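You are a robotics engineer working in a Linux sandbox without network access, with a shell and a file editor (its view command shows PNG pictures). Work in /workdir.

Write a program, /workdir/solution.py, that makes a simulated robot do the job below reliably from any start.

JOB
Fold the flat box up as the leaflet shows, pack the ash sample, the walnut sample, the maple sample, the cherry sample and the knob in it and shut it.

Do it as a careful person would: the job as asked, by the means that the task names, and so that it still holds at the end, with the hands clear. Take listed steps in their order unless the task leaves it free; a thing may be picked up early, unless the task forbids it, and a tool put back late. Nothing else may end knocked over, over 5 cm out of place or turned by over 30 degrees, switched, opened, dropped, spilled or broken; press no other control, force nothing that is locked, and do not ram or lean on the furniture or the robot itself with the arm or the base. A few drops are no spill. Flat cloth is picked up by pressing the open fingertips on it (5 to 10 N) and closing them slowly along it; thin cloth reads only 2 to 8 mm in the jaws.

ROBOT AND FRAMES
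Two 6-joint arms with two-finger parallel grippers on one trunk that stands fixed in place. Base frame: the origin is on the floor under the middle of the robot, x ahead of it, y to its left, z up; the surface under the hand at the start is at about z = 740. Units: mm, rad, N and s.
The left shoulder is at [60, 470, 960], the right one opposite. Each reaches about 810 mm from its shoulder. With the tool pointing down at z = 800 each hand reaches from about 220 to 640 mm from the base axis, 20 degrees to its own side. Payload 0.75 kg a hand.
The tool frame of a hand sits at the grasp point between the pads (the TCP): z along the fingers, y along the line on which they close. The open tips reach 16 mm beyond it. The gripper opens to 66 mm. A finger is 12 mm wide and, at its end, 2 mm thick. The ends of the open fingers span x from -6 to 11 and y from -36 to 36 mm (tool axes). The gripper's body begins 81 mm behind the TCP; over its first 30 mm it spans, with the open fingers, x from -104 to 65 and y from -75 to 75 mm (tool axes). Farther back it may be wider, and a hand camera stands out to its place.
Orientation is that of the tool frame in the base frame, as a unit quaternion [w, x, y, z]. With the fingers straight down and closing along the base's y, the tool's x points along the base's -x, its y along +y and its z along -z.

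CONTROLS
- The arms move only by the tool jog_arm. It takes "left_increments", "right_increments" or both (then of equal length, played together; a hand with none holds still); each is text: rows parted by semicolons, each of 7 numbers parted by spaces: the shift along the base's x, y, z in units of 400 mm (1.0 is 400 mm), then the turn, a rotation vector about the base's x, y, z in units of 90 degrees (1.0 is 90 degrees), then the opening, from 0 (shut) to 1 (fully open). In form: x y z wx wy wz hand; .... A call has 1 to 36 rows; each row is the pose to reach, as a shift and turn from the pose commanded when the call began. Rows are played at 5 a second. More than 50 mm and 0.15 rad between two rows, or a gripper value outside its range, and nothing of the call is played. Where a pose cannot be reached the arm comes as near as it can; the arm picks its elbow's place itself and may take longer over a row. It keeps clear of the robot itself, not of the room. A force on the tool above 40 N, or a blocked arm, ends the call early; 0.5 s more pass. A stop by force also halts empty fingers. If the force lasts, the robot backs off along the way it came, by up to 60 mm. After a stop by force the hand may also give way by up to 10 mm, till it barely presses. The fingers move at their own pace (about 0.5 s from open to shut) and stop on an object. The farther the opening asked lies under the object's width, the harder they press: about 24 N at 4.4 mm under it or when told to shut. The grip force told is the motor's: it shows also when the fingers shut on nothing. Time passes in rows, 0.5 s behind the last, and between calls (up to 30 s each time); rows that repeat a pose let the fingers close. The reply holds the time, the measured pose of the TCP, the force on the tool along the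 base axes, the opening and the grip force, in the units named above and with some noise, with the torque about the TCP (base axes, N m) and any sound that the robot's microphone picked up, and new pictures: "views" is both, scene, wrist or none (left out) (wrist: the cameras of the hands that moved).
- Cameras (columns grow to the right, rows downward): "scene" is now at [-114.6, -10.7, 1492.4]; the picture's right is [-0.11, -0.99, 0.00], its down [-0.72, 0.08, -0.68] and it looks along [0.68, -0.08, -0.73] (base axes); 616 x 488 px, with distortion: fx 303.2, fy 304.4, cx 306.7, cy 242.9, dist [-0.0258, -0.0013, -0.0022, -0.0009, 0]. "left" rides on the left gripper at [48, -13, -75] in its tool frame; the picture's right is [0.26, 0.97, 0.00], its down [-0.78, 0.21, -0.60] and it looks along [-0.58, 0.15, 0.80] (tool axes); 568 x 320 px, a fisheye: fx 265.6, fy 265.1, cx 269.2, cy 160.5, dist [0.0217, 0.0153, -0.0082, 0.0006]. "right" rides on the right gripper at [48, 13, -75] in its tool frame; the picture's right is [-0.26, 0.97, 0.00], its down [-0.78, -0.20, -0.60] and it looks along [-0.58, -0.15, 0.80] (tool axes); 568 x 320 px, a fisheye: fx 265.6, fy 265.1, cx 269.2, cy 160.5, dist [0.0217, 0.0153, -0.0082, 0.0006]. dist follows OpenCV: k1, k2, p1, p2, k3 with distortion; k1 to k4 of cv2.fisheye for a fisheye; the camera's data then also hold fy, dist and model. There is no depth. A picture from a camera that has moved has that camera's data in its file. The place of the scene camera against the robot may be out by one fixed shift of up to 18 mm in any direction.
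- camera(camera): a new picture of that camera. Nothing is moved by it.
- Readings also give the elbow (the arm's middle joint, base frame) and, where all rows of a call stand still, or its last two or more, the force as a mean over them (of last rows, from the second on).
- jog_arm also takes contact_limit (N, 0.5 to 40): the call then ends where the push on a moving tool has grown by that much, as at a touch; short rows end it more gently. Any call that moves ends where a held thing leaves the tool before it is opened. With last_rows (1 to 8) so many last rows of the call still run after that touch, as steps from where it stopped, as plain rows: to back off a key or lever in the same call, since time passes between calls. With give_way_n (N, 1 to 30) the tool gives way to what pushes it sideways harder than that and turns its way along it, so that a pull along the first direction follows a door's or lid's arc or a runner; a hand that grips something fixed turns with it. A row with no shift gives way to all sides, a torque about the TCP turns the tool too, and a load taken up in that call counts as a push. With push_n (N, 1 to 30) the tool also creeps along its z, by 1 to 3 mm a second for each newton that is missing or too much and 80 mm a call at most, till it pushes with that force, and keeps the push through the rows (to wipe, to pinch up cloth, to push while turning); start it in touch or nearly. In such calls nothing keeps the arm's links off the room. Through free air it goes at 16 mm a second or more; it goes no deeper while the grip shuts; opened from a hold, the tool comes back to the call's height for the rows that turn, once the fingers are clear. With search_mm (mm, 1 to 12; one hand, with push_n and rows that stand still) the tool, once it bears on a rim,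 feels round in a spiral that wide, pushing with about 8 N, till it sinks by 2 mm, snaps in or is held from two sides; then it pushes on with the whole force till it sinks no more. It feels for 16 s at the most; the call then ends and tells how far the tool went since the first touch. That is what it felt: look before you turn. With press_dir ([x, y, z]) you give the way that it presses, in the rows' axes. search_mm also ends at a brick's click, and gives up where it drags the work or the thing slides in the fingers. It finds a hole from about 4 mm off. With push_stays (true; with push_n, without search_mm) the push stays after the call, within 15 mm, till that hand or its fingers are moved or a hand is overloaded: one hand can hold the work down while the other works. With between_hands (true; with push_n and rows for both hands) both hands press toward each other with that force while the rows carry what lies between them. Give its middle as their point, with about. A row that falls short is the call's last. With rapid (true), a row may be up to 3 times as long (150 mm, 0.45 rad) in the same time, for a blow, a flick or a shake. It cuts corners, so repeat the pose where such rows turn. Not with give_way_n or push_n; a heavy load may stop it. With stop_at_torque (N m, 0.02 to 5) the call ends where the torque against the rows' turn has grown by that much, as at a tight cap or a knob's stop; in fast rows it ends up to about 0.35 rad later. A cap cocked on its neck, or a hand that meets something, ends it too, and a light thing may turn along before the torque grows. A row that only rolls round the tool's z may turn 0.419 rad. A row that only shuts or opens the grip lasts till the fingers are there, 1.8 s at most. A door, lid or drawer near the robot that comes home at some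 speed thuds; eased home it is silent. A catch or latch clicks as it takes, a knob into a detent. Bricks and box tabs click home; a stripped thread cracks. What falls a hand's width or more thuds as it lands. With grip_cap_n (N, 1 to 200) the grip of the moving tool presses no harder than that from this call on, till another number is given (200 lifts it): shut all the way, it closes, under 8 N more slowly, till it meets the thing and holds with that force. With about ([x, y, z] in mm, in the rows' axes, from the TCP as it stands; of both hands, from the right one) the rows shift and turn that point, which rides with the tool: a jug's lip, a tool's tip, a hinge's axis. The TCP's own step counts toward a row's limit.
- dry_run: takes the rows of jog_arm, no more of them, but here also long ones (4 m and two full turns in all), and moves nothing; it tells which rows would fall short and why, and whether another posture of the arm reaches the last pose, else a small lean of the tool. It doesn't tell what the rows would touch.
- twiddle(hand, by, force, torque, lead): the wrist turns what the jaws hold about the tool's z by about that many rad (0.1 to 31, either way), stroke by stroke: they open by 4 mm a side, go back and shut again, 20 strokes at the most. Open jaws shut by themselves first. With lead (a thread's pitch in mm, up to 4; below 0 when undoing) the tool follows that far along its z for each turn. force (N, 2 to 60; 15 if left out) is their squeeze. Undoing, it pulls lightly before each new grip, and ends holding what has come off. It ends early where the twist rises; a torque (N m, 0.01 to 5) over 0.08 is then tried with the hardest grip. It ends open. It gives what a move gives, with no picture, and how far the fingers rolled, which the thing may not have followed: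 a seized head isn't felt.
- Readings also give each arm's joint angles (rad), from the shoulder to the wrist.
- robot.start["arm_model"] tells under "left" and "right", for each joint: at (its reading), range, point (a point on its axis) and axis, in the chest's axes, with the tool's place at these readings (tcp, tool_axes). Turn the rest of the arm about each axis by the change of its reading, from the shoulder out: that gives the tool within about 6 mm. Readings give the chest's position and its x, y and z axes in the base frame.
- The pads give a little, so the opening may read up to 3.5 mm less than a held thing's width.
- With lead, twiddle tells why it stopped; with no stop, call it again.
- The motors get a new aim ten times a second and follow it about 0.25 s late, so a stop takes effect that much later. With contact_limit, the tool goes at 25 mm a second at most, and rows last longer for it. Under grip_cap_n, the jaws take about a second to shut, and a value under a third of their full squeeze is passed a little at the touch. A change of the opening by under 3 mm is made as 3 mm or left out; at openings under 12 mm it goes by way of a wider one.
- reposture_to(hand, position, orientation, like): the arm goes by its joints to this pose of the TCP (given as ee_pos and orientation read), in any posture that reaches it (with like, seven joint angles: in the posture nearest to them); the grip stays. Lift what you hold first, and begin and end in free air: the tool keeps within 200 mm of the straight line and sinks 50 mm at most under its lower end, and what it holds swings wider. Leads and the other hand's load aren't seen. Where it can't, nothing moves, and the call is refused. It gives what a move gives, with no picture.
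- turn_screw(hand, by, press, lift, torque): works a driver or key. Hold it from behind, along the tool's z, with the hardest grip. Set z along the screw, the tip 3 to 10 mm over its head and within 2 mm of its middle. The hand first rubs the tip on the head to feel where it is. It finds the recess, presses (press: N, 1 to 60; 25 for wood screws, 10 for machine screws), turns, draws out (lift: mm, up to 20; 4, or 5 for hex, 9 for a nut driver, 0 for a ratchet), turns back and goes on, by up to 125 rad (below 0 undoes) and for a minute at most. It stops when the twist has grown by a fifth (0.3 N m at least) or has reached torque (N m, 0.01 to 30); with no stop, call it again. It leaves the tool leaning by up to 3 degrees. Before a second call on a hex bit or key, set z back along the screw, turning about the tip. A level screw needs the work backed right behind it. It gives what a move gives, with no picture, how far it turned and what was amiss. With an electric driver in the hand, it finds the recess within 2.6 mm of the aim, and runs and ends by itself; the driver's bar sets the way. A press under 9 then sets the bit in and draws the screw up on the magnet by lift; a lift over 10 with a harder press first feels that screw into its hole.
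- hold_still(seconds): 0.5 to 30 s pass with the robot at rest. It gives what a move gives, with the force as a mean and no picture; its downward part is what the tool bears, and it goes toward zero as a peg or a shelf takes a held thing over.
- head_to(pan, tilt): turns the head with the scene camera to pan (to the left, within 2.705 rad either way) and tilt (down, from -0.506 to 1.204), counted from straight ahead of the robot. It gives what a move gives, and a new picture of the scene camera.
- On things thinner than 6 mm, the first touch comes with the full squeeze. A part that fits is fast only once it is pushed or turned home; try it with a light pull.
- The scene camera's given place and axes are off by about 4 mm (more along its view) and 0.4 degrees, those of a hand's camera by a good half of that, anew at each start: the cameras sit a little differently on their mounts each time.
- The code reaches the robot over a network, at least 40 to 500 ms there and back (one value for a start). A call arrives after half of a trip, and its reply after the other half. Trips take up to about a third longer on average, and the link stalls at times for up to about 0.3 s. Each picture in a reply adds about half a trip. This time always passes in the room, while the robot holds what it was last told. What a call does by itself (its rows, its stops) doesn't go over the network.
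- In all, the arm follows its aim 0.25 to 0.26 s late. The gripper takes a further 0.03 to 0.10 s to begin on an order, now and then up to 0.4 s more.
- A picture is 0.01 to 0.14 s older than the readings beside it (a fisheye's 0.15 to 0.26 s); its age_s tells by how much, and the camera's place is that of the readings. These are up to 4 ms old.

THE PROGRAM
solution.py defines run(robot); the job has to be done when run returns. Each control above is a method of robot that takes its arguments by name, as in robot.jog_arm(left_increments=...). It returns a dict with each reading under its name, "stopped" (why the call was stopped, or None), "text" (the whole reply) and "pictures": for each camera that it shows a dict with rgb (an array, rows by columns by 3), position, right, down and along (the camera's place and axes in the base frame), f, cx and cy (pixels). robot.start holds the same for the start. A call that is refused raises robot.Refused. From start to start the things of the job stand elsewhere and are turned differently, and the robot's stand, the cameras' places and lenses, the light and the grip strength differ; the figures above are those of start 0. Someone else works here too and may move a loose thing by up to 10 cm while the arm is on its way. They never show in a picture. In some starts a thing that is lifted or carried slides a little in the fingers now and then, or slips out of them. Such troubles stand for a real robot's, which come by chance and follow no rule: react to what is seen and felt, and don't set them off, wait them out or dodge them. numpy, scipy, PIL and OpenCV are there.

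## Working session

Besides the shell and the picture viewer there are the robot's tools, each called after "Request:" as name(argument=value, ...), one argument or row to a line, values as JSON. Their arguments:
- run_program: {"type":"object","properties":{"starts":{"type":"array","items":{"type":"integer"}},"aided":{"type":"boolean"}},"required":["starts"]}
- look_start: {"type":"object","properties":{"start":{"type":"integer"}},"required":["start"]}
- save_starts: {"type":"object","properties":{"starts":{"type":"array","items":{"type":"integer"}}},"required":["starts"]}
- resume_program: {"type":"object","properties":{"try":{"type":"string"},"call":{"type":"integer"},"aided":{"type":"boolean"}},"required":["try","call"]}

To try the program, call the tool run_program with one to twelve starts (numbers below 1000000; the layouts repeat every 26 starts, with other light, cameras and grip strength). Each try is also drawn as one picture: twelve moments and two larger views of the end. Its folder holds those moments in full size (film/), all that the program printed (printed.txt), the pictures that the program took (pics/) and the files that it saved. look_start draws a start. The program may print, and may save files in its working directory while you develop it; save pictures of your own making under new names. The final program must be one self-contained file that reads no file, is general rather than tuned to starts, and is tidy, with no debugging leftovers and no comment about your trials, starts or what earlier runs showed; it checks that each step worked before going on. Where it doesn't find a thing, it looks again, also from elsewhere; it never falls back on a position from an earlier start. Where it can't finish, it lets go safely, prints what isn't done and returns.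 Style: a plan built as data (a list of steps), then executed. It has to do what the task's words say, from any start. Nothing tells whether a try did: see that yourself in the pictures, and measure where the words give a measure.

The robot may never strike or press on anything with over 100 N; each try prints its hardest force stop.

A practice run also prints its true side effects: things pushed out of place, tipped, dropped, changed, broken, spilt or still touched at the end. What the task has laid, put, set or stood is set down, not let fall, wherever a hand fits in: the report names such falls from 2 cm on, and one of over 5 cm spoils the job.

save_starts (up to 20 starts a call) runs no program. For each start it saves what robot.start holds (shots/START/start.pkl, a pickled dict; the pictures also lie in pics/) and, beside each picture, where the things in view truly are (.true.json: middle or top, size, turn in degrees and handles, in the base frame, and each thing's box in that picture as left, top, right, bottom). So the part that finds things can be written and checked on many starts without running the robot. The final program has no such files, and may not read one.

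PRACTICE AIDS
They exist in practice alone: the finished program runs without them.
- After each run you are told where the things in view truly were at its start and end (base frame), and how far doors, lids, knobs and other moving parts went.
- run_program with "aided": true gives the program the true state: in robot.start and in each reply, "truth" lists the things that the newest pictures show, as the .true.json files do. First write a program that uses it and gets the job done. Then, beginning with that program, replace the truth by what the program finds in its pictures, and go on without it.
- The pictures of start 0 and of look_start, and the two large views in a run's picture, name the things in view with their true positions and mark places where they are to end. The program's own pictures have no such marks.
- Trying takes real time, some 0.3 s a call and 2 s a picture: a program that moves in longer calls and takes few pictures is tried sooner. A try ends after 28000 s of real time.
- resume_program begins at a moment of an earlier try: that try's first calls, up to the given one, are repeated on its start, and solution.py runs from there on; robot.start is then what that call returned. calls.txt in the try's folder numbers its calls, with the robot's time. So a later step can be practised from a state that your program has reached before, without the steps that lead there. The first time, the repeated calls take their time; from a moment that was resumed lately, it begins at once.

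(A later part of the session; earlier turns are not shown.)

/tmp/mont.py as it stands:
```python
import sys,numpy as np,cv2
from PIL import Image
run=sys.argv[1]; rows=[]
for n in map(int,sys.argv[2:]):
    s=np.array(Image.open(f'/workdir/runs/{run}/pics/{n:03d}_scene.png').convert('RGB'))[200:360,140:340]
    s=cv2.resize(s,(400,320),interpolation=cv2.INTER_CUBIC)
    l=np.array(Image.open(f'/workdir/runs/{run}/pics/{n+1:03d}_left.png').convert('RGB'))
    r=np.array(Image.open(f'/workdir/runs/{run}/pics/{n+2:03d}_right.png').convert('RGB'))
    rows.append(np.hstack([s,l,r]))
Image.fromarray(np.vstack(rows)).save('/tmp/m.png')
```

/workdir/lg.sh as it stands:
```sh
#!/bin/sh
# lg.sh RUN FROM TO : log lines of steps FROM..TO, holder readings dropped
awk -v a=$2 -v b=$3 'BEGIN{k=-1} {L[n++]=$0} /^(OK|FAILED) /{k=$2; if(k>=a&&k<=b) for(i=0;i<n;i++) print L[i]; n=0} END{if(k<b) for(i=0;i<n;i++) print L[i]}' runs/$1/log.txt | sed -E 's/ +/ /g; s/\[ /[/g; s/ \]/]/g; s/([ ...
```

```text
truly, at the start (base frame, mm): flat box middle [428.0, -236.0, 741.0], turned -174.0 degrees; ash sample middle [310.0, 25.0, 749.0], turned -95.0 degrees; flat box inside top [428.0, -238.0, 743.0], turned -174.0 degrees; walnut sample middle [407.0, 33.0, 749.0], turned -83.0 degrees; maple sample middle [550.0, 11.0, 749.0], turned -78.0 degrees; cherry sample middle [403.0, 142.0, 749.0], turned -96.0 degrees; knob middle [543.0, 102.0, 754.0], turned -83.0 degrees; flat box inner wall middle [410.0, -63.0, 741.0], turned to -0.0 degrees (shut 90.0, open 0.0); flat box wall top middle [413.0, -91.0, 741.0], turned to -0.0 degrees (shut 90.0, open 0.0); flat box front wall middle [416.0, -120.0, 741.0], turned to -0.0 degrees (shut 90.0, open 0.0); flat box right front ear middle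 [299.0, -132.0, 741.0], turned to -0.0 degrees (shut 90.0, open 0.0); flat box right side middle [311.0, -248.0, 741.0], turned to 0.0 degrees (shut 90.0, open 0.0); flat box right back ear middle [324.0, -365.0, 741.0], turned to 0.0 degrees (shut 90.0, open 0.0); flat box left front ear middle [532.0, -107.0, 741.0], turned to -0.0 degrees (shut 90.0, open 0.0); flat box back wall middle [440.0, -353.0, 741.0], turned to -0.0 degrees (shut 90.0, open 0.0); flat box left side middle [544.0, -224.0, 741.0], turned to 0.0 degrees (shut 90.0, open 0.0)
truly, at the end (base frame, mm): flat box middle [411.0, 127.0, 741.0], turned 178.0 degrees; flat box wall top middle [414.0, 216.0, 793.0], turned to 89.5 degrees (shut 90.0, open 0.0); flat box lid flap middle [414.0, 207.0, 772.0], turned to 87.5 degrees (shut 90.0, open 0.0); flat box inner wall middle [414.0, 212.0, 767.0], turned to 89.7 degrees (shut 90.0, open 0.0); flat box right lid wing middle [323.0, 126.0, 773.0], turned to 87.9 degrees (shut 90.0, open 0.0); flat box right side middle [319.0, 130.0, 767.0], turned to 89.6 degrees (shut 90.0, open 0.0); flat box lid middle [411.0, 120.0, 793.0], turned to 92.1 degrees (shut 90.0, open 0.0); flat box left side middle [503.0, 124.0, 767.0], turned to 89.2 degrees (shut 90.0, open 0.0); flat box right back ear middle [345.0, 41.0, 767.0], turned to 89.4 degrees (shut 90.0, open 0.0); flat box back wall middle [408.0, 34.0, 767.0], turned to 87.5 degrees (shut 90.0, open 0.0)
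truly, parts that move: flat box inner wall turns from 90 (shut) to 0 (open) degrees: -0 at the start, -0 to 109.4 on the way, 89.7 at the end; flat box wall top turns from 90 (shut) to 0 (open) degrees: -0 at the start, -0 to 97.1 on the way, 89.5 at the end; flat box front wall turns from 90 (shut) to 0 (open) degrees: -0 at the start, -0 to 90.6 on the way, 89.4 at the end; flat box right front ear turns from 90 (shut) to 0 (open) degrees: -0 at the start, -64.3 to 160.4 on the way, 89.6 at the end; flat box right side turns from 90 (shut) to 0 (open) degrees: 0 at the start, 0 to 156.9 on the way, 89.6 at the end; flat box right back ear turns from 90 (shut) to 0 (open) degrees: 0 at the start, -64.3 to 170.9 on the way, 89.4 at the end; flat box left front ear turns from 90 (shut) to 0 (open) degrees: -0 at the start, -75 to 161.2 on the way, 89.6 at the end; flat box back wall turns from 90 (shut) to 0 (open) degrees: -0 at the start, -0 to 90.5 on the way, 87.5 at the end
The box is folded, packed and shut.

start 107: the program ran to its end; ended at 1301 s after 699 calls; force stops 0; side effects: none; picture: runs/063_start107/film.png
truly, at the start (base frame, mm): flat box middle [401.0, -197.0, 741.0], turned 171.0 degrees; ash sample middle [341.0, 65.0, 749.0], turned -78.0 degrees; flat box inside top [401.0, -198.0, 743.0], turned 171.0 degrees; walnut sample middle [474.0, 66.0, 749.0], turned -88.0 degrees; maple sample middle [572.0, 39.0, 749.0], turned -123.0 degrees; cherry sample middle [439.0, 189.0, 749.0], turned -123.0 degrees; knob middle [536.0, 127.0, 754.0], turned -94.0 degrees; flat box right side middle [286.0, -178.0, 741.0], turned to 0.0 degrees (shut 90.0, open 0.0); flat box right front ear middle [304.0, -62.0, 741.0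], turned to -0.0 degrees (shut 90.0, open 0.0); flat box front wall middle [420.0, -81.0, 741.0], turned to -0.0 degrees (shut 90.0, open 0.0); flat box wall top middle [424.0, -52.0, 741.0], turned to -0.0 degrees (shut 90.0, open 0.0); flat box inner wall middle [429.0, -24.0, 741.0], turned to -0.0 degrees (shut 90.0, open 0.0); flat box right back ear middle [267.0, -293.0, 741.0], turned to 0.0 degrees (shut 90.0, open 0.0); flat box back wall middle [383.0, -312.0, 741.0], turned to -0.0 degrees (shut 90.0, open 0.0); flat box left side middle [517.0, -215.0, 741.0], turned to 0.0 degrees (shut 90.0, open 0.0); flat box left front ear middle [535.0, -99.0, 741.0], turned to -0.0 degrees (shut 90.0, open 0.0)
truly, at the end (base frame, mm): flat box middle [419.0, 120.0, 741.0], turned -180.0 degrees; flat box inside top [419.0, 118.0, 743.0], turned -180.0 degrees; flat box wall top middle [419.0, 208.0, 793.0], turned to 88.4 degrees (shut 90.0, open 0.0); flat box lid flap middle [419.0, 200.0, 772.0], turned to 87.5 degrees (shut 90.0, open 0.0); flat box inner wall middle [419.0, 204.0, 768.0], turned to 90.8 degrees (shut 90.0, open 0.0); flat box right lid wing middle [334.0, 116.0, 773.0], turned to 94.1 degrees (shut 90.0, open 0.0); flat box right side middle [328.0, 119.0, 767.0], turned to 89.7 degrees (shut 90.0, open 0.0); flat box lid middle [419.0, 113.0, 793.0], turned to 92.1 degrees (shut 90.0, open 0.0); flat box left side middle [511.0, 120.0, 767.0], turned to 90.1 degrees (shut 90.0, open 0.0); flat box right back ear middle [357.0, 31.0, 767.0], turned to 89.4 degrees (shut 90.0, open 0.0); flat box back wall middle [420.0, 27.0, 767.0], turned to 87.5 degrees (shut 90.0, open 0.0)
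truly, parts that move: flat box right side turns from 90 (shut) to 0 (open) degrees: 0 at the start, 0 to 159.2 on the way, 89.7 at the end; flat box right front ear turns from 90 (shut) to 0 (open) degrees: -0 at the start, -72.4 to 159 on the way, 89.6 at the end; flat box front wall turns from 90 (shut) to 0 (open) degrees: -0 at the start, -0 to 90.5 on the way, 89.5 at the end; flat box wall top turns from 90 (shut) to 0 (open) degrees: -0 at the start, -0 to 98.2 on the way, 88.4 at the end; flat box inner wall turns from 90 (shut) to 0 (open) degrees: -0 at the start, -1.2 to 109.3 on the way, 90.8 at the end; flat box right back ear turns from 90 (shut) to 0 (open) degrees: 0 at the start, -72.4 to 170.7 on the way, 89.4 at the end; flat box back wall turns from 90 (shut) to 0 (open) degrees: -0 at the start, -0.4 to 90.5 on the way, 87.5 at the end; flat box left side turns from 90 (shut) to 0 (open) degrees: 0 at the start, 0 to 160.1 on the way, 90.1 at the end
The box is folded, packed and shut.

start 108: the program ran to its end; ended at 1289 s after 687 calls; force stops 0; side effects: none; picture: runs/063_start108/film.png
truly, at the start (base frame, mm): flat box middle [370.0, -217.0, 741.0], turned -169.0 degrees; ash sample middle [303.0, 40.0, 749.0], turned -65.0 degrees; flat box inside top [370.0, -219.0, 743.0], turned -169.0 degrees; walnut sample middle [502.0, 39.0, 749.0], turned -88.0 degrees; maple sample middle [534.0, -44.0, 749.0], turned -77.0 degrees; cherry sample middle [352.0, 131.0, 749.0], turned -88.0 degrees; knob middle [544.0, 158.0, 754.0], turned -87.0 degrees; flat box back wall middle [393.0, -332.0, 741.0], turned to -0.0 degrees (shut 90.0, open 0.0); flat box left back ear middle [508.0, -309.0, 741.0],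 turned to 0.0 degrees (shut 90.0, open 0.0); flat box left side middle [485.0, -194.0, 741.0], turned to 0.0 degrees (shut 90.0, open 0.0); flat box lid middle [415.0, -442.0, 741.0], turned to 0.0 degrees (shut 90.0, open 0.0); flat box left lid wing middle [521.0, -424.0, 741.0], turned to 0.0 degrees (shut 90.0, open 0.0); flat box right back ear middle [278.0, -355.0, 741.0], turned to 0.0 degrees (shut 90.0, open 0.0); flat box right side middle [255.0, -240.0, 741.0], turned to 0.0 degrees (shut 90.0, open 0.0); flat box right lid wing middle [311.0, -466.0, 741.0], turned to 0.0 degrees (shut 90.0, open 0.0); flat box front wall middle [347.0, -102.0, 741.0], turned to -0.0 degrees (shut 90.0, open 0.0)
truly, at the end (base frame, mm): flat box middle [418.0, 124.0, 741.0], turned 177.0 degrees; flat box wall top middle [422.0, 213.0, 793.0], turned to 88.0 degrees (shut 90.0, open 0.0); flat box front wall middle [423.0, 216.0, 767.0], turned to 89.4 degrees (shut 90.0, open 0.0); flat box inner wall middle [422.0, 209.0, 768.0], turned to 91.2 degrees (shut 90.0, open 0.0); flat box lid flap middle [422.0, 204.0, 770.0], turned to 86.9 degrees (shut 90.0, open 0.0); flat box right side middle [327.0, 128.0, 767.0], turned to 89.8 degrees (shut 90.0, open 0.0); flat box right lid wing middle [331.0, 124.0, 772.0], turned to 88.0 degrees (shut 90.0, open 0.0); flat box lid middle [418.0, 117.0, 792.0], turned to 92.8 degrees (shut 90.0, open 0.0); flat box left side middle [510.0, 120.0, 767.0], turned to 89.7 degrees (shut 90.0, open 0.0); flat box back wall middle [414.0, 32.0, 767.0], turned to 87.5 degrees (shut 90.0, open 0.0)
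truly, parts that move: flat box back wall turns from 90 (shut) to 0 (open) degrees: -0 at the start, -0.4 to 90.5 on the way, 87.5 at the end; flat box left back ear turns from 90 (shut) to 0 (open) degrees: 0 at the start, -53 to 172 on the way, 92.1 at the end; flat box left side turns from 90 (shut) to 0 (open) degrees: 0 at the start, 0 to 154.2 on the way, 89.7 at the end; flat box lid turns from 90 (shut) to 0 (open) degrees: 0 at the start, -0.6 to 92.8 on the way, 92.8 at the end; flat box left lid wing turns from 90 (shut) to 0 (open) degrees: 0 at the start, 0 to 171.4 on the way, 88.9 at the end; flat box right back ear turns from 90 (shut) to 0 (open) degrees: 0 at the start, -69.9 to 172 on the way, 90.6 at the end; flat box right side turns from 90 (shut) to 0 (open) degrees: 0 at the start, 0 to 158.4 on the way, 89.8 at the end; flat box right lid wing turns from 90 (shut) to 0 (open) degrees: 0 at the start, 0 to 169.5 on the way, 88 at the end
The box is folded, packed and shut.

start 109: the program ran to its end; ended at 1320 s after 699 calls; force stops 0; side effects: none; picture: runs/063_start109/film.png
truly, at the start (base frame, mm): flat box middle [391.0, -219.0, 741.0], turned 151.0 degrees; ash sample middle [309.0, 2.0, 749.0], turned -69.0 degrees; flat box inside top [391.0, -221.0, 743.0], turned 151.0 degrees; walnut sample middle [409.0, 50.0, 749.0], turned -97.0 degrees; maple sample middle [551.0, -8.0, 749.0], turned -126.0 degrees; cherry sample middle [414.0, 144.0, 749.0], turned -70.0 degrees; knob middle [558.0, 159.0, 754.0], turned -91.0 degrees; flat box front wall middle [449.0, -117.0, 741.0], turned to -0.0 degrees (shut 90.0, open 0.0); flat box wall top middle [463.0, -92.0, 741.0], turned to -0.0 degrees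 (shut 90.0, open 0.0); flat box left side middle [494.0, -277.0, 741.0], turned to 0.0 degrees (shut 90.0, open 0.0); flat box right side middle [289.0, -162.0, 741.0], turned to 0.0 degrees (shut 90.0, open 0.0); flat box left front ear middle [551.0, -174.0, 741.0], turned to -0.0 degrees (shut 90.0, open 0.0); flat box inner wall middle [477.0, -67.0, 741.0], turned to -0.0 degrees (shut 90.0, open 0.0); flat box right front ear middle [347.0, -59.0, 741.0], turned to -0.0 degrees (shut 90.0, open 0.0); flat box back wall middle [334.0, -321.0, 741.0], turned to -0.0 degrees (shut 90.0, open 0.0); flat box left back ear middle [436.0, -378.0, 741.0], turned to 0.0 degrees (shut 90.0, open 0.0)
truly, at the end (base frame, mm): flat box middle [424.0, 124.0, 741.0], turned 179.0 degrees; flat box wall top middle [425.0, 212.0, 793.0], turned to 89.1 degrees (shut 90.0, open 0.0); flat box lid flap middle [425.0, 204.0, 773.0], turned to 87.5 degrees (shut 90.0, open 0.0); flat box inner wall middle [425.0, 208.0, 768.0], turned to 90.1 degrees (shut 90.0, open 0.0); flat box right lid wing middle [337.0, 121.0, 773.0], turned to 89.3 degrees (shut 90.0, open 0.0); flat box right side middle [332.0, 125.0, 767.0], turned to 89.9 degrees (shut 90.0, open 0.0); flat box lid middle [424.0, 116.0, 793.0], turned to 92.1 degrees (shut 90.0, open 0.0); flat box left side middle [516.0, 122.0, 767.0], turned to 89.2 degrees (shut 90.0, open 0.0); flat box back wall middle [423.0, 31.0, 767.0], turned to 87.5 degrees (shut 90.0, open 0.0); leaflet middle [766.0, -332.0, 873.0], turned -108.0 degrees
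truly, parts that move: flat box front wall turns from 90 (shut) to 0 (open) degrees: -0 at the start, -0 to 90.5 on the way, 89.4 at the end; flat box wall top turns from 90 (shut) to 0 (open) degrees: -0 at the start, -0 to 97.8 on the way, 89.1 at the end; flat box left side turns from 90 (shut) to 0 (open) degrees: 0 at the start, 0 to 160.2 on the way, 89.2 at the end; flat box right side turns from 90 (shut) to 0 (open) degrees: 0 at the start, 0 to 158.1 on the way, 89.9 at the end; flat box left front ear turns from 90 (shut) to 0 (open) degrees: -0 at the start, -75.4 to 159.9 on the way, 89.6 at the end; flat box inner wall turns from 90 (shut) to 0 (open) degrees: -0 at the start, -0 to 109.4 on the way, 90.1 at the end; flat box right front ear turns from 90 (shut) to 0 (open) degrees: -0 at the start, -68.5 to 159.5 on the way, 89.6 at the end; flat box back wall turns from 90 (shut) to 0 (open) degrees: -0 at the start, -0.3 to 90.5 on the way, 87.5 at the end
The box is folded, packed and shut.

start 110: the program ran to its end; ended at 1269 s after 719 calls; force stops 0; side effects: none; picture: runs/063_start110/film.png
truly, at the start (base frame, mm): flat box middle [463.0, -248.0, 741.0], turned 175.0 degrees; ash sample middle [326.0, 55.0, 749.0], turned -123.0 degrees; flat box inside top [463.0, -249.0, 743.0], turned 175.0 degrees; walnut sample middle [449.0, 28.0, 749.0], turned -87.0 degrees; maple sample middle [595.0, 63.0, 749.0], turned -57.0 degrees; cherry sample middle [360.0, 154.0, 749.0], turned -115.0 degrees; knob middle [524.0, 143.0, 754.0], turned -57.0 degrees; flat box right front ear middle [358.0, -120.0, 741.0], turned to -0.0 degrees (shut 90.0, open 0.0); flat box right side middle [346.0, -236.0, 741.0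], turned to 0.0 degrees (shut 90.0, open 0.0); flat box front wall middle [474.0, -131.0, 741.0], turned to -0.0 degrees (shut 90.0, open 0.0); flat box wall top middle [477.0, -102.0, 741.0], turned to -0.0 degrees (shut 90.0, open 0.0); flat box inner wall middle [480.0, -74.0, 741.0], turned to -0.0 degrees (shut 90.0, open 0.0); flat box right back ear middle [335.0, -353.0, 741.0], turned to 0.0 degrees (shut 90.0, open 0.0); flat box left front ear middle [591.0, -142.0, 741.0], turned to -0.0 degrees (shut 90.0, open 0.0); flat box back wall middle [452.0, -364.0, 741.0], turned to -0.0 degrees (shut 90.0, open 0.0); flat box left side middle [580.0, -259.0, 741.0], turned to 0.0 degrees (shut 90.0, open 0.0)
truly, at the end (base frame, mm): flat box middle [420.0, 128.0, 741.0], turned -180.0 degrees; flat box inside top [420.0, 126.0, 743.0], turned -180.0 degrees; flat box wall top middle [420.0, 216.0, 793.0], turned to 89.7 degrees (shut 90.0, open 0.0); flat box front wall middle [420.0, 220.0, 767.0], turned to 89.4 degrees (shut 90.0, open 0.0); flat box lid flap middle [420.0, 208.0, 771.0], turned to 87.2 degrees (shut 90.0, open 0.0); flat box inner wall middle [420.0, 213.0, 767.0], turned to 89.5 degrees (shut 90.0, open 0.0); flat box right lid wing middle [333.0, 123.0, 773.0], turned to 87.9 degrees (shut 90.0, open 0.0); flat box right side middle [328.0, 127.0, 767.0], turned to 89.3 degrees (shut 90.0, open 0.0); flat box lid middle [420.0, 121.0, 792.0], turned to 92.5 degrees (shut 90.0, open 0.0); flat box left side middle [512.0, 128.0, 767.0], turned to 89.9 degrees (shut 90.0, open 0.0); flat box right back ear middle [358.0, 39.0, 767.0], turned to 89.5 degrees (shut 90.0, open 0.0); flat box back wall middle [421.0, 35.0, 767.0], turned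 to 87.5 degrees (shut 90.0, open 0.0)
truly, parts that move: flat box right front ear turns from 90 (shut) to 0 (open) degrees: -0 at the start, -69.4 to 158.5 on the way, 89.6 at the end; flat box right side turns from 90 (shut) to 0 (open) degrees: 0 at the start, 0 to 158.3 on the way, 89.3 at the end; flat box front wall turns from 90 (shut) to 0 (open) degrees: -0 at the start, -0 to 90.6 on the way, 89.4 at the end; flat box wall top turns from 90 (shut) to 0 (open) degrees: -0 at the start, -0 to 98 on the way, 89.7 at the end; flat box inner wall turns from 90 (shut) to 0 (open) degrees: -0 at the start, -0 to 109.2 on the way, 89.5 at the end; flat box right back ear turns from 90 (shut) to 0 (open) degrees: 0 at the start, -69.4 to 172 on the way, 89.5 at the end; flat box left front ear turns from 90 (shut) to 0 (open) degrees: -0 at the start, -73.9 to 161.5 on the way, 89.6 at the end; flat box back wall turns from 90 (shut) to 0 (open) degrees: -0 at the start, -0.1 to 90.5 on the way, 87.5 at the end
clear a place to fold: the maple sample lies otherwise than it seemed
The box is folded, packed and shut.

start 111: the program ran to its end; ended at 1267 s after 693 calls; force stops 0; side effects: none; picture: runs/063_start111/film.png
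truly, at the start (base frame, mm): flat box middle [393.0, -172.0, 741.0], turned -159.0 degrees; ash sample middle [307.0, 120.0, 749.0], turned -89.0 degrees; flat box inside top [393.0, -173.0, 743.0], turned -159.0 degrees; walnut sample middle [440.0, 120.0, 749.0], turned -90.0 degrees; maple sample middle [543.0, 63.0, 749.0], turned -109.0 degrees; cherry sample middle [380.0, 211.0, 749.0], turned -80.0 degrees; knob middle [553.0, 140.0, 754.0], turned -112.0 degrees; flat box right front ear middle [241.0, -104.0, 741.0], turned to -0.0 degrees (shut 90.0, open 0.0); flat box front wall middle [351.0, -62.0, 741.0], turned to -0.0 degrees (shut 90.0, open 0.0); flat box wall top middle [340.0, -35.0, 741.0], turned to -0.0 degrees (shut 90.0, open 0.0); flat box inner wall middle [330.0, -9.0, 741.0], turned to -0.0 degrees (shut 90.0, open 0.0); flat box right side middle [283.0, -214.0, 741.0], turned to 0.0 degrees (shut 90.0, open 0.0); flat box left front ear middle [460.0, -20.0, 741.0], turned to -0.0 degrees (shut 90.0, open 0.0); flat box left side middle [502.0, -130.0, 741.0], turned to 0.0 degrees (shut 90.0, open 0.0); flat box right back ear middle [326.0, -323.0, 741.0], turned to 0.0 degrees (shut 90.0, open 0.0); flat box back wall middle [435.0, -281.0, 741.0], turned to -0.0 degrees (shut 90.0, open 0.0)
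truly, at the end (base frame, mm): flat box middle [421.0, 120.0, 741.0], turned -180.0 degrees; flat box inside top [421.0, 118.0, 743.0], turned -180.0 degrees; flat box wall top middle [420.0, 208.0, 793.0], turned to 88.3 degrees (shut 90.0, open 0.0); flat box inner wall middle [420.0, 204.0, 768.0], turned to 90.9 degrees (shut 90.0, open 0.0); flat box lid flap middle [420.0, 200.0, 770.0], turned to 87.2 degrees (shut 90.0, open 0.0); flat box right side middle [329.0, 119.0, 767.0], turned to 89.3 degrees (shut 90.0, open 0.0); flat box right lid wing middle [335.0, 115.0, 772.0], turned to 92.8 degrees (shut 90.0, open 0.0); flat box lid middle [421.0, 113.0, 792.0], turned to 92.6 degrees (shut 90.0, open 0.0); flat box left side middle [512.0, 120.0, 767.0], turned to 89.3 degrees (shut 90.0, open 0.0); flat box right back ear middle [358.0, 31.0, 767.0], turned to 89.8 degrees (shut 90.0, open 0.0); flat box back wall middle [421.0, 27.0, 767.0], turned to 87.8 degrees (shut 90.0, open 0.0)
truly, parts that move: flat box right front ear turns from 90 (shut) to 0 (open) degrees: -0 at the start, -69.2 to 157.7 on the way, 89.6 at the end; flat box front wall turns from 90 (shut) to 0 (open) degrees: -0 at the start, -0 to 91.2 on the way, 89.5 at the end; flat box wall top turns from 90 (shut) to 0 (open) degrees: -0 at the start, -0 to 96.8 on the way, 88.3 at the end; flat box inner wall turns from 90 (shut) to 0 (open) degrees: -0 at the start, -0 to 109.5 on the way, 90.9 at the end; flat box right side turns from 90 (shut) to 0 (open) degrees: 0 at the start, 0 to 158.3 on the way, 89.3 at the end; flat box left front ear turns from 90 (shut) to 0 (open) degrees: -0 at the start, -74.5 to 161.6 on the way, 89.6 at the end; flat box left side turns from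 90 (shut) to 0 (open) degrees: 0 at the start, 0 to 159.9 on the way, 89.3 at the end; flat box right back ear turns from 90 (shut) to 0 (open) degrees: 0 at the start, -69.2 to 170.3 on the way, 89.8 at the end
crease the top of the front wall: the wall top stands at 26 degrees
The box is folded, packed and shut.
```

```bash
cd /workdir
mkdir -p keep && cp solution.py keep/solution_063.py && cp -r src keep/src_063; ls runs/063_start104 runs/063_start104/pics | head -20; ls runs/063_start104/pics | wc -l; head -c 600 runs/063_start104/calls.txt
```

```text
runs/063_start104:
calls.txt
film
film.png
pics
printed.txt
solution.py

runs/063_start104/pics:
000_left.json
000_left.png
000_right.json
000_right.png
000_scene.json
000_scene.png
003_scene.json
003_scene.png
004_scene.json
004_scene.png
008_right.json
274
1 2.3 s reposture_to
2 3.9 s reposture_to
3 5.3 s head_to
4 5.9 s camera
5 8.8 s jog_arm
6 15.3 s jog_arm
7 15.7 s camera
8 21.4 s jog_arm
9 21.8 s camera
10 25.5 s jog_arm
11 25.9 s camera
12 29.8 s jog_arm
13 30.2 s camera
14 33.5 s jog_arm
15 34.0 s camera
16 38.2 s jog_arm
17 38.6 s camera
18 42.2 s jog_arm
19 42.5 s camera
20 47.0 s jog_arm
21 47.3 s camera
22 52.7 s jog_arm
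23 53.2 s camera
24 58.7 s jog_arm
25 61.0 s jog_arm
26 66.4 s jog_arm
27 66.7 s camera
28 71.2 s jog_arm
29 71.6 s camera
30 74.9 s jog_arm
31 75.2 s camera
32 78.0 s jog_arm
33 78.4 s camera
34 82.4 s jog_arm
35 82.
```

View /workdir/runs/063_start100/film.png

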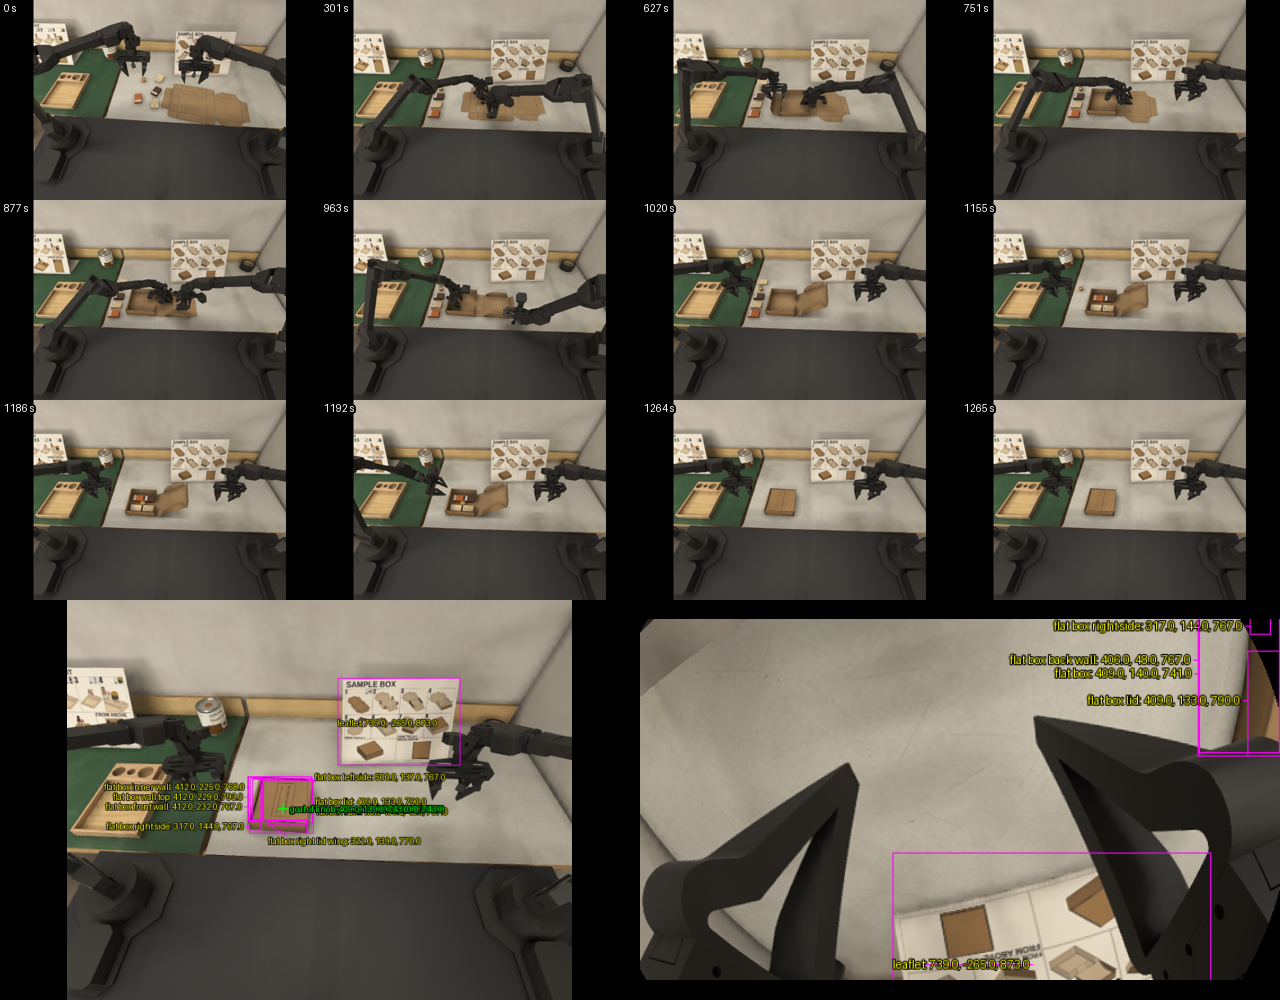

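View /workdir/runs/063_start104/film.png

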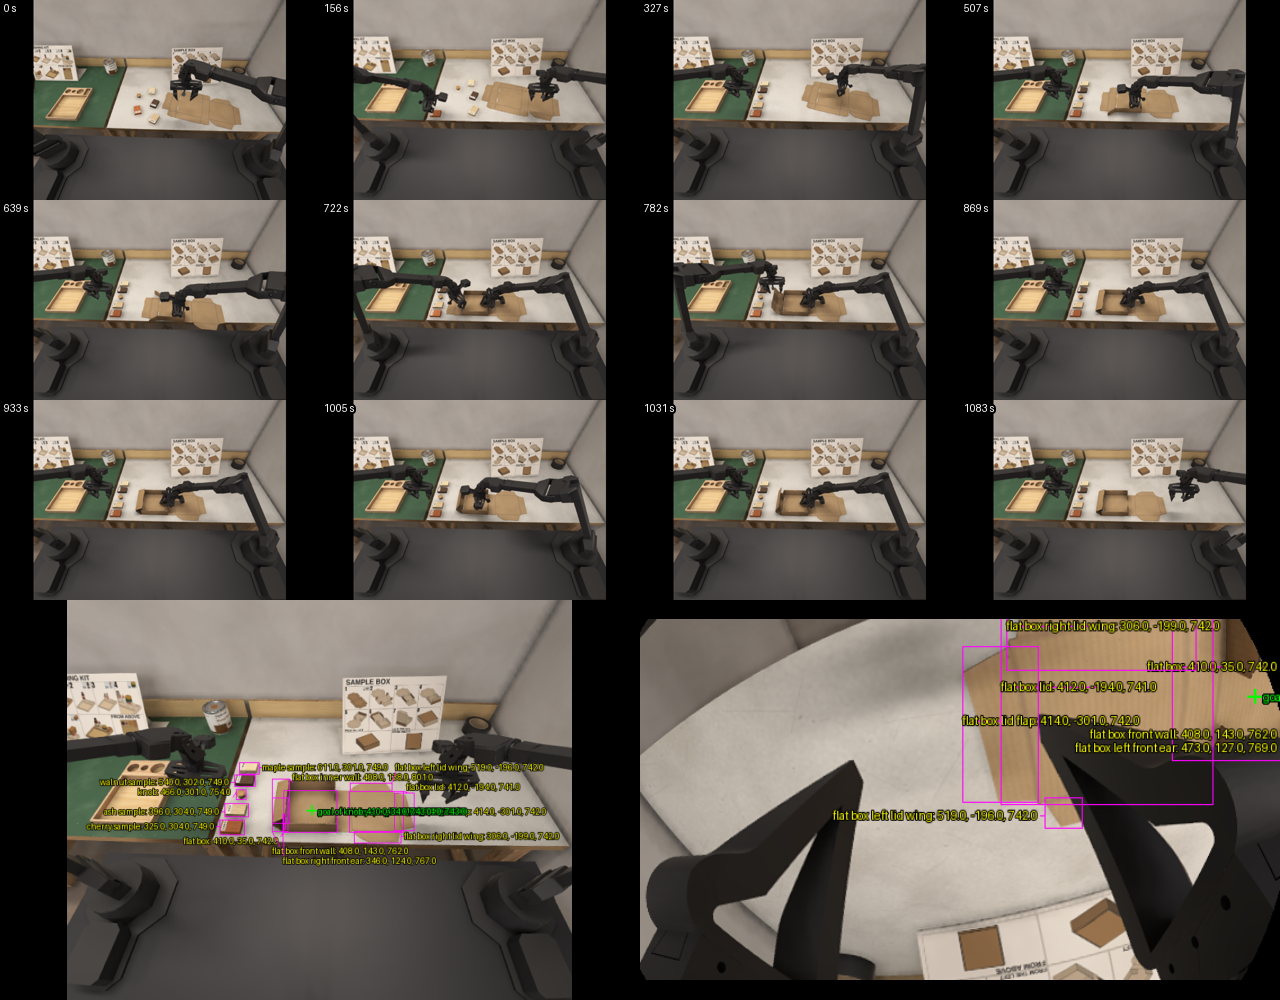

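```bash
cd /workdir && for r in runs/061_* runs/062_*; do echo "== $(basename $r)"; W=150 ./lg.sh $(basename $r) 9 9 | sed -E 's/ r\[[^]]*\] d\[[^]]*\] g[-0-9]+//' | tail -4 | head -2; done | head -70
```

```text
== 061_start33
 376 l[0.5 53.1 69.3] d[0.5 2.1 0.1] g66 nfe=90 wt=12 fw=91 iw=26 ffe=90 [407.6 39.4 0.4]
 377 l[-0.9 48 44.1] d[-0.9 -2.1 -4.3] g49 wt=98 iw=40 
== 061_start39
 397 l[0.5 53.3 69] d[0.5 3.2 0.5] g66 fs=88 fw=90 ffe=90 wt=14 iw=25 nfe=90 
 398 l[0.3 50.7 44.5] d[0.3 0.7 -3.9] g49 fs=90 fw=88 wt=97 iw=43 
== 061_start43
 367 l[-1.7 51.3 68.3] d[-1.7 0.7 -0.6] g66 fw=90 ffe=90 wt=31 nfe=92 
 368 l[-1.6 49.8 48.1] d[-1.6 -0.3 -0.3] g50 ns=90 wt=98 iw=22 
== 061_start50
 365 l[-3.2 50.7 68.1] d[-3.2 -0.1 -0.9] g66 nfe=95 fw=91 wt=16 iw=27 ffe=95 
 366 l[-3.7 50 43.2] d[-3.7 -0.1 -5.2] g49 nfe=90 ns=90 fw=88 wt=97 iw=41 ffe=90 
== 061_start51
 360 l[-4.1 49.4 69.1] d[-4.1 -2.3 -0.4] g66 iw=4 fw=91 nfe=91 wt=33 ffe=90 
 361 l[-4.4 48.3 46.9] d[-4.4 -1.7 -1.5] g50 ns=90 iw=24 fw=88 nfe=90 wt=98 
== 061_start52
 405 l[-1 49.1 68.7] d[-1 -1.5 -0.2] g66 nfe=92 fw=91 wt=20 iw=19 ffe=92 
 406 l[-1.4 48.2 45] d[-1.4 -1.8 -3.4] g49 nfe=89 fw=87 wt=91 iw=35 ffe=90 
== 061_start55
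 338 l[-0.8 50.9 67.6] d[-0.8 1.3 -0.6] g66 nfe=91 fw=91 iw=28 wt=15 ffe=90 
 339 l[-1 49.3 44.6] d[-1 -0.8 -3.8] g50 fw=88 iw=48 wt=89 
== 061_start57
 401 l[-1.7 49.8 69.6] d[-1.7 -1.7 0.2] g66 nfe=92 fw=90 wt=25 ffe=90 
 402 l[-2.3 48.1 48.9] d[-2.3 -1.9 0.5] g49 nfe=89 fw=84 wt=91 iw=19 
== 061_start60
 364 l[-1.6 51.8 69.5] d[-1.6 1.8 1] g66 fw=90 wt=14 ffe=90 iw=25 nfe=90 
 365 l[-2.2 49.7 45.5] d[-2.2 -0.4 -2.9] g50 ns=89 fw=88 wt=90 iw=48 
== 061_start64
 369 l[-0 52.5 68.1] d[-0 2.1 -0.6] g66 nfe=90 fw=90 wt=18 iw=21 ffe=90 
 370 l[-0.3 49.7 43.3] d[-0.3 -0.4 -5.1] g49 fw=89 wt=98 iw=42 
== 061_start66
 421 l[-1.7 49.9 65.9] d[-1.7 -0.2 -2.6] g66 nfe=91 fw=91 wt=13 fs=87 iw=35 ffe=90 
 422 l[-1.5 49.1 42.1] d[-1.5 -0.9 -6.2] g50 fw=88 wt=86 fs=89 iw=53 
== 061_start71
 412 l[-1.1 50.1 68.5] d[-1.1 -0.5 -0.3] g66 nfe=90 iw=30 wt=11 fw=90 ffe=90 fs=87 
 413 l[-1.5 49.2 43.2] d[-1.5 -0.9 -5.2] g50 iw=51 wt=87 fw=88 
== 062_start66
 447 l[-3.2 49.5 68.2] d[-3.2 -1.9 -1.2] g66 nfe=92 fw=90 wt=31 iw=3 ffe=91 
 448 l[-3.9 47.4 45.6] d[-3.9 -2.6 -2.7] g49 fw=88 wt=97 fs=90 iw=22 
== 062_start79
 372 l[-0.4 51.6 68.8] d[-0.4 0.7 -0.3] g66 ns=88 nfe=90 fw=90 wt=12 iw=25 ffe=90 
 373 l[-0.3 50.2 44.5] d[-0.3 0.2 -3.9] g50 ns=90 fw=88 wt=98 iw=39 
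== 062_start80
 387 l[-0.6 50.8 68.7] d[-0.6 0.8 0.2] g66 nfe=91 fw=91 wt=12 iw=29 ffe=90 
 388 l[-0.6 50.3 43.5] d[-0.6 0.3 -4.9] g50 fw=88 wt=97 iw=43 
== 062_start82
 399 l[1.9 49.8 70.9] d[1.9 -0.6 2.1] g66 iw=29 wt=14 fw=91 ffe=90 nfe=91 
 400 l[1.5 49.1 46.1] d[1.5 -0.9 -2.3] g49 iw=45 wt=88 fw=88 ns=89 
== 062_start84
 401 l[-3 52.5 67.9] d[-3 1.3 -1.4] g66 nfe=94 fw=91 wt=14 iw=24 ffe=98 
 402 l[-2.6 47.9 55.1] d[-2.6 -2.2 6.7] g51 nfe=97 wt=57 iw=50 ffe=102 
== 062_start87
 381 l[-1.5 53.5 69.3] d[-1.5 1.8 -0.3] g66 nfe=90 fw=90 wt=10 iw=23 ffe=90 
 382 l[-1.5 49.4 43.9] d[-1.5 -0.6 -4.5] g49 ns=90 fw=88 wt=97 iw=39 
== 062_start88
 370 l[1 51.9 69] d[1 2.1 0.7] g66 nfe=91 fw=91 wt=15 iw=27 fs=89 ffe=90 
 371 l[0.2 49.7 45.2] d[0.2 -0.3 -3.2] g50 ns=90 wt=98 iw=41 
== 062_start89
 384 l[-0.5 53.9 69.1] d[-0.5 2.6 -0.2] g66 iw=20 wt=18 ffe=90 fw=91 nfe=90 fs=89 
 385 l[0.2 49.3 57] d[0.2 -0.8 8.6] g51 iw=27 wt=75 ffe=102 nfe=102 
== 062_start93
 403 l[-2.7 51.3 67.6] d[-2.7 1.4 -0.8] g66 nfe=93 iw=28 fw=91 wt=16 ffe=96 
 404 l[-2.9 49.2 41.9] d[-2.9 -0.9 -6.5] g49 nfe=90 iw=45 fw=88 wt=97 ffe=90 
== 062_start94
 405 l[-0.5 52.1 69.9] d[-0.5 0.4 0.3] g66 nfe=92 fw=90 wt=24 ffe=90 
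 406 l[-0.8 49.1 48.3] d[-0.8 -0.9 -0.1] g50 nfe=90 fw=88 wt=98 iw=23 fs=90 
```

```bash
cd /workdir && for r in 062_start84 062_start89; do echo "== $r"; grep -E "^OK [2-8] " runs/$r/log.txt | sed -E 's/call.*cpu [0-9]+//'; W=170 ./lg.sh $r 9 10 | sed -E 's/ r\[[^]]*\] d\[[^]]*\] g[-0-9]+//' ; done
```

```text
== 062_start84
OK 2 fold the near side  ns=87 nfe=-32 nbe=-32
OK 3 fold the near back ear  ns=85 nbe=90
OK 4 fold the far side  fs=90 ffe=-36 fbe=-36
OK 5 fold the far back ear  fbe=91
OK 6 fold the far front ear  ffe=86
OK 7 fold the near front ear  nfe=82
OK 8 raise the front wall  ns=84 nfe=91 fw=44 wt=7 iw=18
 look395 [412.9 38.9 -0.6] err[-0.9 -0.1 -0.1] fit[207]/[3] fw 42/44 wt 16/7 iw 11/18
 396 l[2.4 131.3 121.4] d[2.4 -3.1 1] g66 
 look398 l [412.8 38 -0.5] err[-1 -1 -0] fit[236 47]/[1 7] wt 17/7 iw 12/18
 399 l[1 133.6 62.2] d[1 -0.8 3.7] g66 nfe=82 
 400 l[-1 133.9 49.4] d[-1 -0.5 -1.1] g66 
 401 l[-3 52.5 67.9] d[-3 1.3 -1.4] g66 nfe=94 fw=91 wt=14 iw=24 ffe=98 
 402 l[-2.6 47.9 55.1] d[-2.6 -2.2 6.7] g51 nfe=97 wt=57 iw=50 ffe=102 
 403 l[2.4 119.4 118.8] d[2.4 3.3 -3.2] g51 ns=87 fw=50 wt=43 iw=23 ffe=87 
OK 9 crease the top of the front wall call 403 t 745.5 cpu 2 ns=87 nfe=97 fw=50 wt=43 iw=23
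 look404 [413.1 38.6 -0.6] err[-0.8 -0.2 -0.1] fit[264]/[1] fw 49/50 wt 37/43 nfe 89/97
 405 l[3 171.5 127.6] d[3 2.9 0.4] g66 
 look407 l [411.7 39 -0.5] err[-2.3 0.2 -0] fit[238 28]/[1 0] nfe 89/97
 408 l[0.6 168.8 78.1] d[0.6 0.2 1] g66 
 409 l[-6 87.9 40.3] d[-6 -2.7 -4.4] g66 nfe=94 fw=90 wt=77 iw=36 ffe=90 
 410 l[-4.7 76.7 23.8] d[-4.7 -1.2 -6.4] g41 nfe=90 fw=88 wt=89 iw=48 
 411 l[-3.6 79.7 8.8] d[-3.6 0.1 -4.6] g25 wt=97 iw=62 
 412 l[-3.3 81.8 9] d[-3.3 -2.2 -3] g21 ns=90 wt=87 iw=77 
 413 l[-2.6 87.5 9.8] d[-2.6 1.5 -2.2] g9 fw=90 wt=71 iw=110 
 414 l[-3.7 71.5 10.8] d[-3.7 -0.5 -3.2] g60 
 415 l[-3.2 71.7 78.7] d[-3.2 -0.3 -5.3] g60 
 look417 l [413.2 37.5 -0.8] err[-1.2 -0.8 -0.1] fit[203 40]/[1 0] fw 89/90 ffe 83/90
OK 10 roll the inner wall over the ears call 417 t 769.0 cpu 3 ns=90 nfe=90 fw=90 wt=70 iw=108 ffe=90
== 062_start89
OK 2 fold the near side  nfe=-33 ns=89 nbe=-33
OK 3 fold the near back ear  ns=87 nbe=92
OK 4 fold the far side  ffe=-35 fs=90 fbe=-35
OK 5 fold the far back ear  fbe=92
OK 6 fold the far front ear  ffe=86
OK 7 fold the near front ear  nfe=85
OK 8 raise the front wall  iw=15 wt=9 fw=46 ns=88
 look378 [412.2 38.3 0.6] err[-0.4 0.1 -0.2] fit[200]/[7] fw 44/46 wt 16/9
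 379 l[-4.2 128.8 120.3] d[-4.2 -2.6 -2.3] g66 
 look381 l [413.2 38.5 0.6] err[0.6 0.4 -0.2] fit[200 44]/[6 7] wt 16/9
 382 l[-2.1 129.4 60.7] d[-2.1 -2 0.2] g66 
 383 l[-1.7 131.3 52.6] d[-1.7 -0.1 0.1] g66 
 384 l[-0.5 53.9 69.1] d[-0.5 2.6 -0.2] g66 iw=20 wt=18 ffe=90 fw=91 nfe=90 fs=89 
 385 l[0.2 49.3 57] d[0.2 -0.8 8.6] g51 iw=27 wt=75 ffe=102 nfe=102 
 386 l[2.9 116.7 119.7] d[2.9 0.6 -2.3] g50 iw=15 wt=40 ffe=87 fw=52 
OK 9 crease the top of the front wall call 386 t 917.0 cpu 3 wt=40 fw=52 nfe=102
 look387 [412.5 37.9 0.6] err[-0.1 -0 -0] fit[257]/[5] fw 52/52 wt 35/40 nfe 89/102
 388 l[3.3 168.8 128.2] d[3.3 1.6 -0.3] g66 
 look390 l [412.4 38.5 0.5] err[-0.3 0.5 -0.1] fit[222 33]/[4 0] nfe 89/102
 391 l[3 168.4 80.2] d[3 1.2 1.7] g66 [406.4 38.2 0.8]
 392 l[-2.7 88.4 41.3] d[-2.7 -2.2 -3.4] g66 iw=27 wt=87 ffe=90 fw=90 nfe=90 
 393 l[-2.8 77.9 27] d[-2.8 0.1 -3.2] g40 iw=38 wt=97 fw=88 
 STOP 394 stopped in row 9 (left hand): the held thing left the tool; the commanded pose is now the measured one
 395 l[-2.1 82.1 12.3] d[-2.1 2.5 -1.2] g24 iw=64 
 396 l[-1 83.3 12.5] d[-1 -0.7 0.5] g20 iw=80 wt=85 
 397 l[2.3 87.5 13.5] d[2.3 1.5 1.5] g8 iw=109 wt=71 fw=90 [409.1 36.3 -0.7]
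 398 l[2.2 67.5 20.7] d[2.2 -4.5 6.7] g60 
 399 l[0.3 67.6 87.7] d[0.3 -4.4 3.7] g60 
 look401 l [415.3 36.1 -0.8] err[-0.3 0.1 -0] fit[171 38]/[4 0] fw 89/90 ffe 84/90
OK 10 roll the inner wall over the ears call 401 t 948.1 cpu 4 iw=108 wt=70 ffe=90 fw=90 nfe=90
```

```bash
cd /workdir && awk '$2>740 && $2<860' runs/063_start104/calls.txt | tr '\n' ';' | sed 's/ s jog_arm//g'; cat mont.py
```

```text
349 740.6;350 742.4;351 744.2;352 745.9;353 751.7;354 753.8;355 755.4;356 757.1;357 758.8;358 760.5;359 764.0;360 768.1;361 771.7;362 777.0;363 777.4 s camera;364 778.0 s camera;365 779.5 s camera;366 781.8;367 782.1 s camera;368 782.6 s camera;369 784.8;370 786.3;371 792.3;372 797.7;373 804.1;374 804.5 s camera;375 806.9;376 807.3 s camera;377 807.8 s camera;378 809.9;379 815.7;380 818.0;381 821.3;382 822.6;383 825.0;384 827.8;385 830.6;386 832.7;387 833.2 s camera;388 833.7 s camera;389 838.9;390 843.2;391 845.8;392 849.9;393 851.6 s reposture_to;394 853.0 s reposture_to;395 855.1;396 857.4;397 857.9 s camera;import cv2,glob,sys,numpy as np
# mont.py out cols scale files...   (wrist pictures are turned upright)
out,cols,sc=sys.argv[1],int(sys.argv[2]),float(sys.argv[3]); ims=[]
for f in sys.argv[4:]:
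    im=cv2.imread(f)
    if f.endswith(('left.png','right.png')): im=im[::-1,::-1].copy()
    elif im.shape[0]==488: im=cv2.resize(im[150:390,95:521],(568,320),interpolation=cv2.INTER_CUBIC)
    im=(255*np.clip(im/np.percentile(im,97),0,1)**0.7).astype(np.uint8)
    im=cv2.resize(im,None,fx=sc,fy=sc,interpolation=cv2.INTER_CUBIC if sc>1 else cv2.INTER_AREA); cv2.putText(im,f.split('/')[-1][:-4],(5,18),0,.55,(0,0,255),2); ims.append(im)
while len(ims)%cols: ims.append(ims[0]*0)
cv2.imwrite(out,np.vstack([np.hstack(ims[i:i+cols]) for i in range(0,len(ims),cols)]))
```

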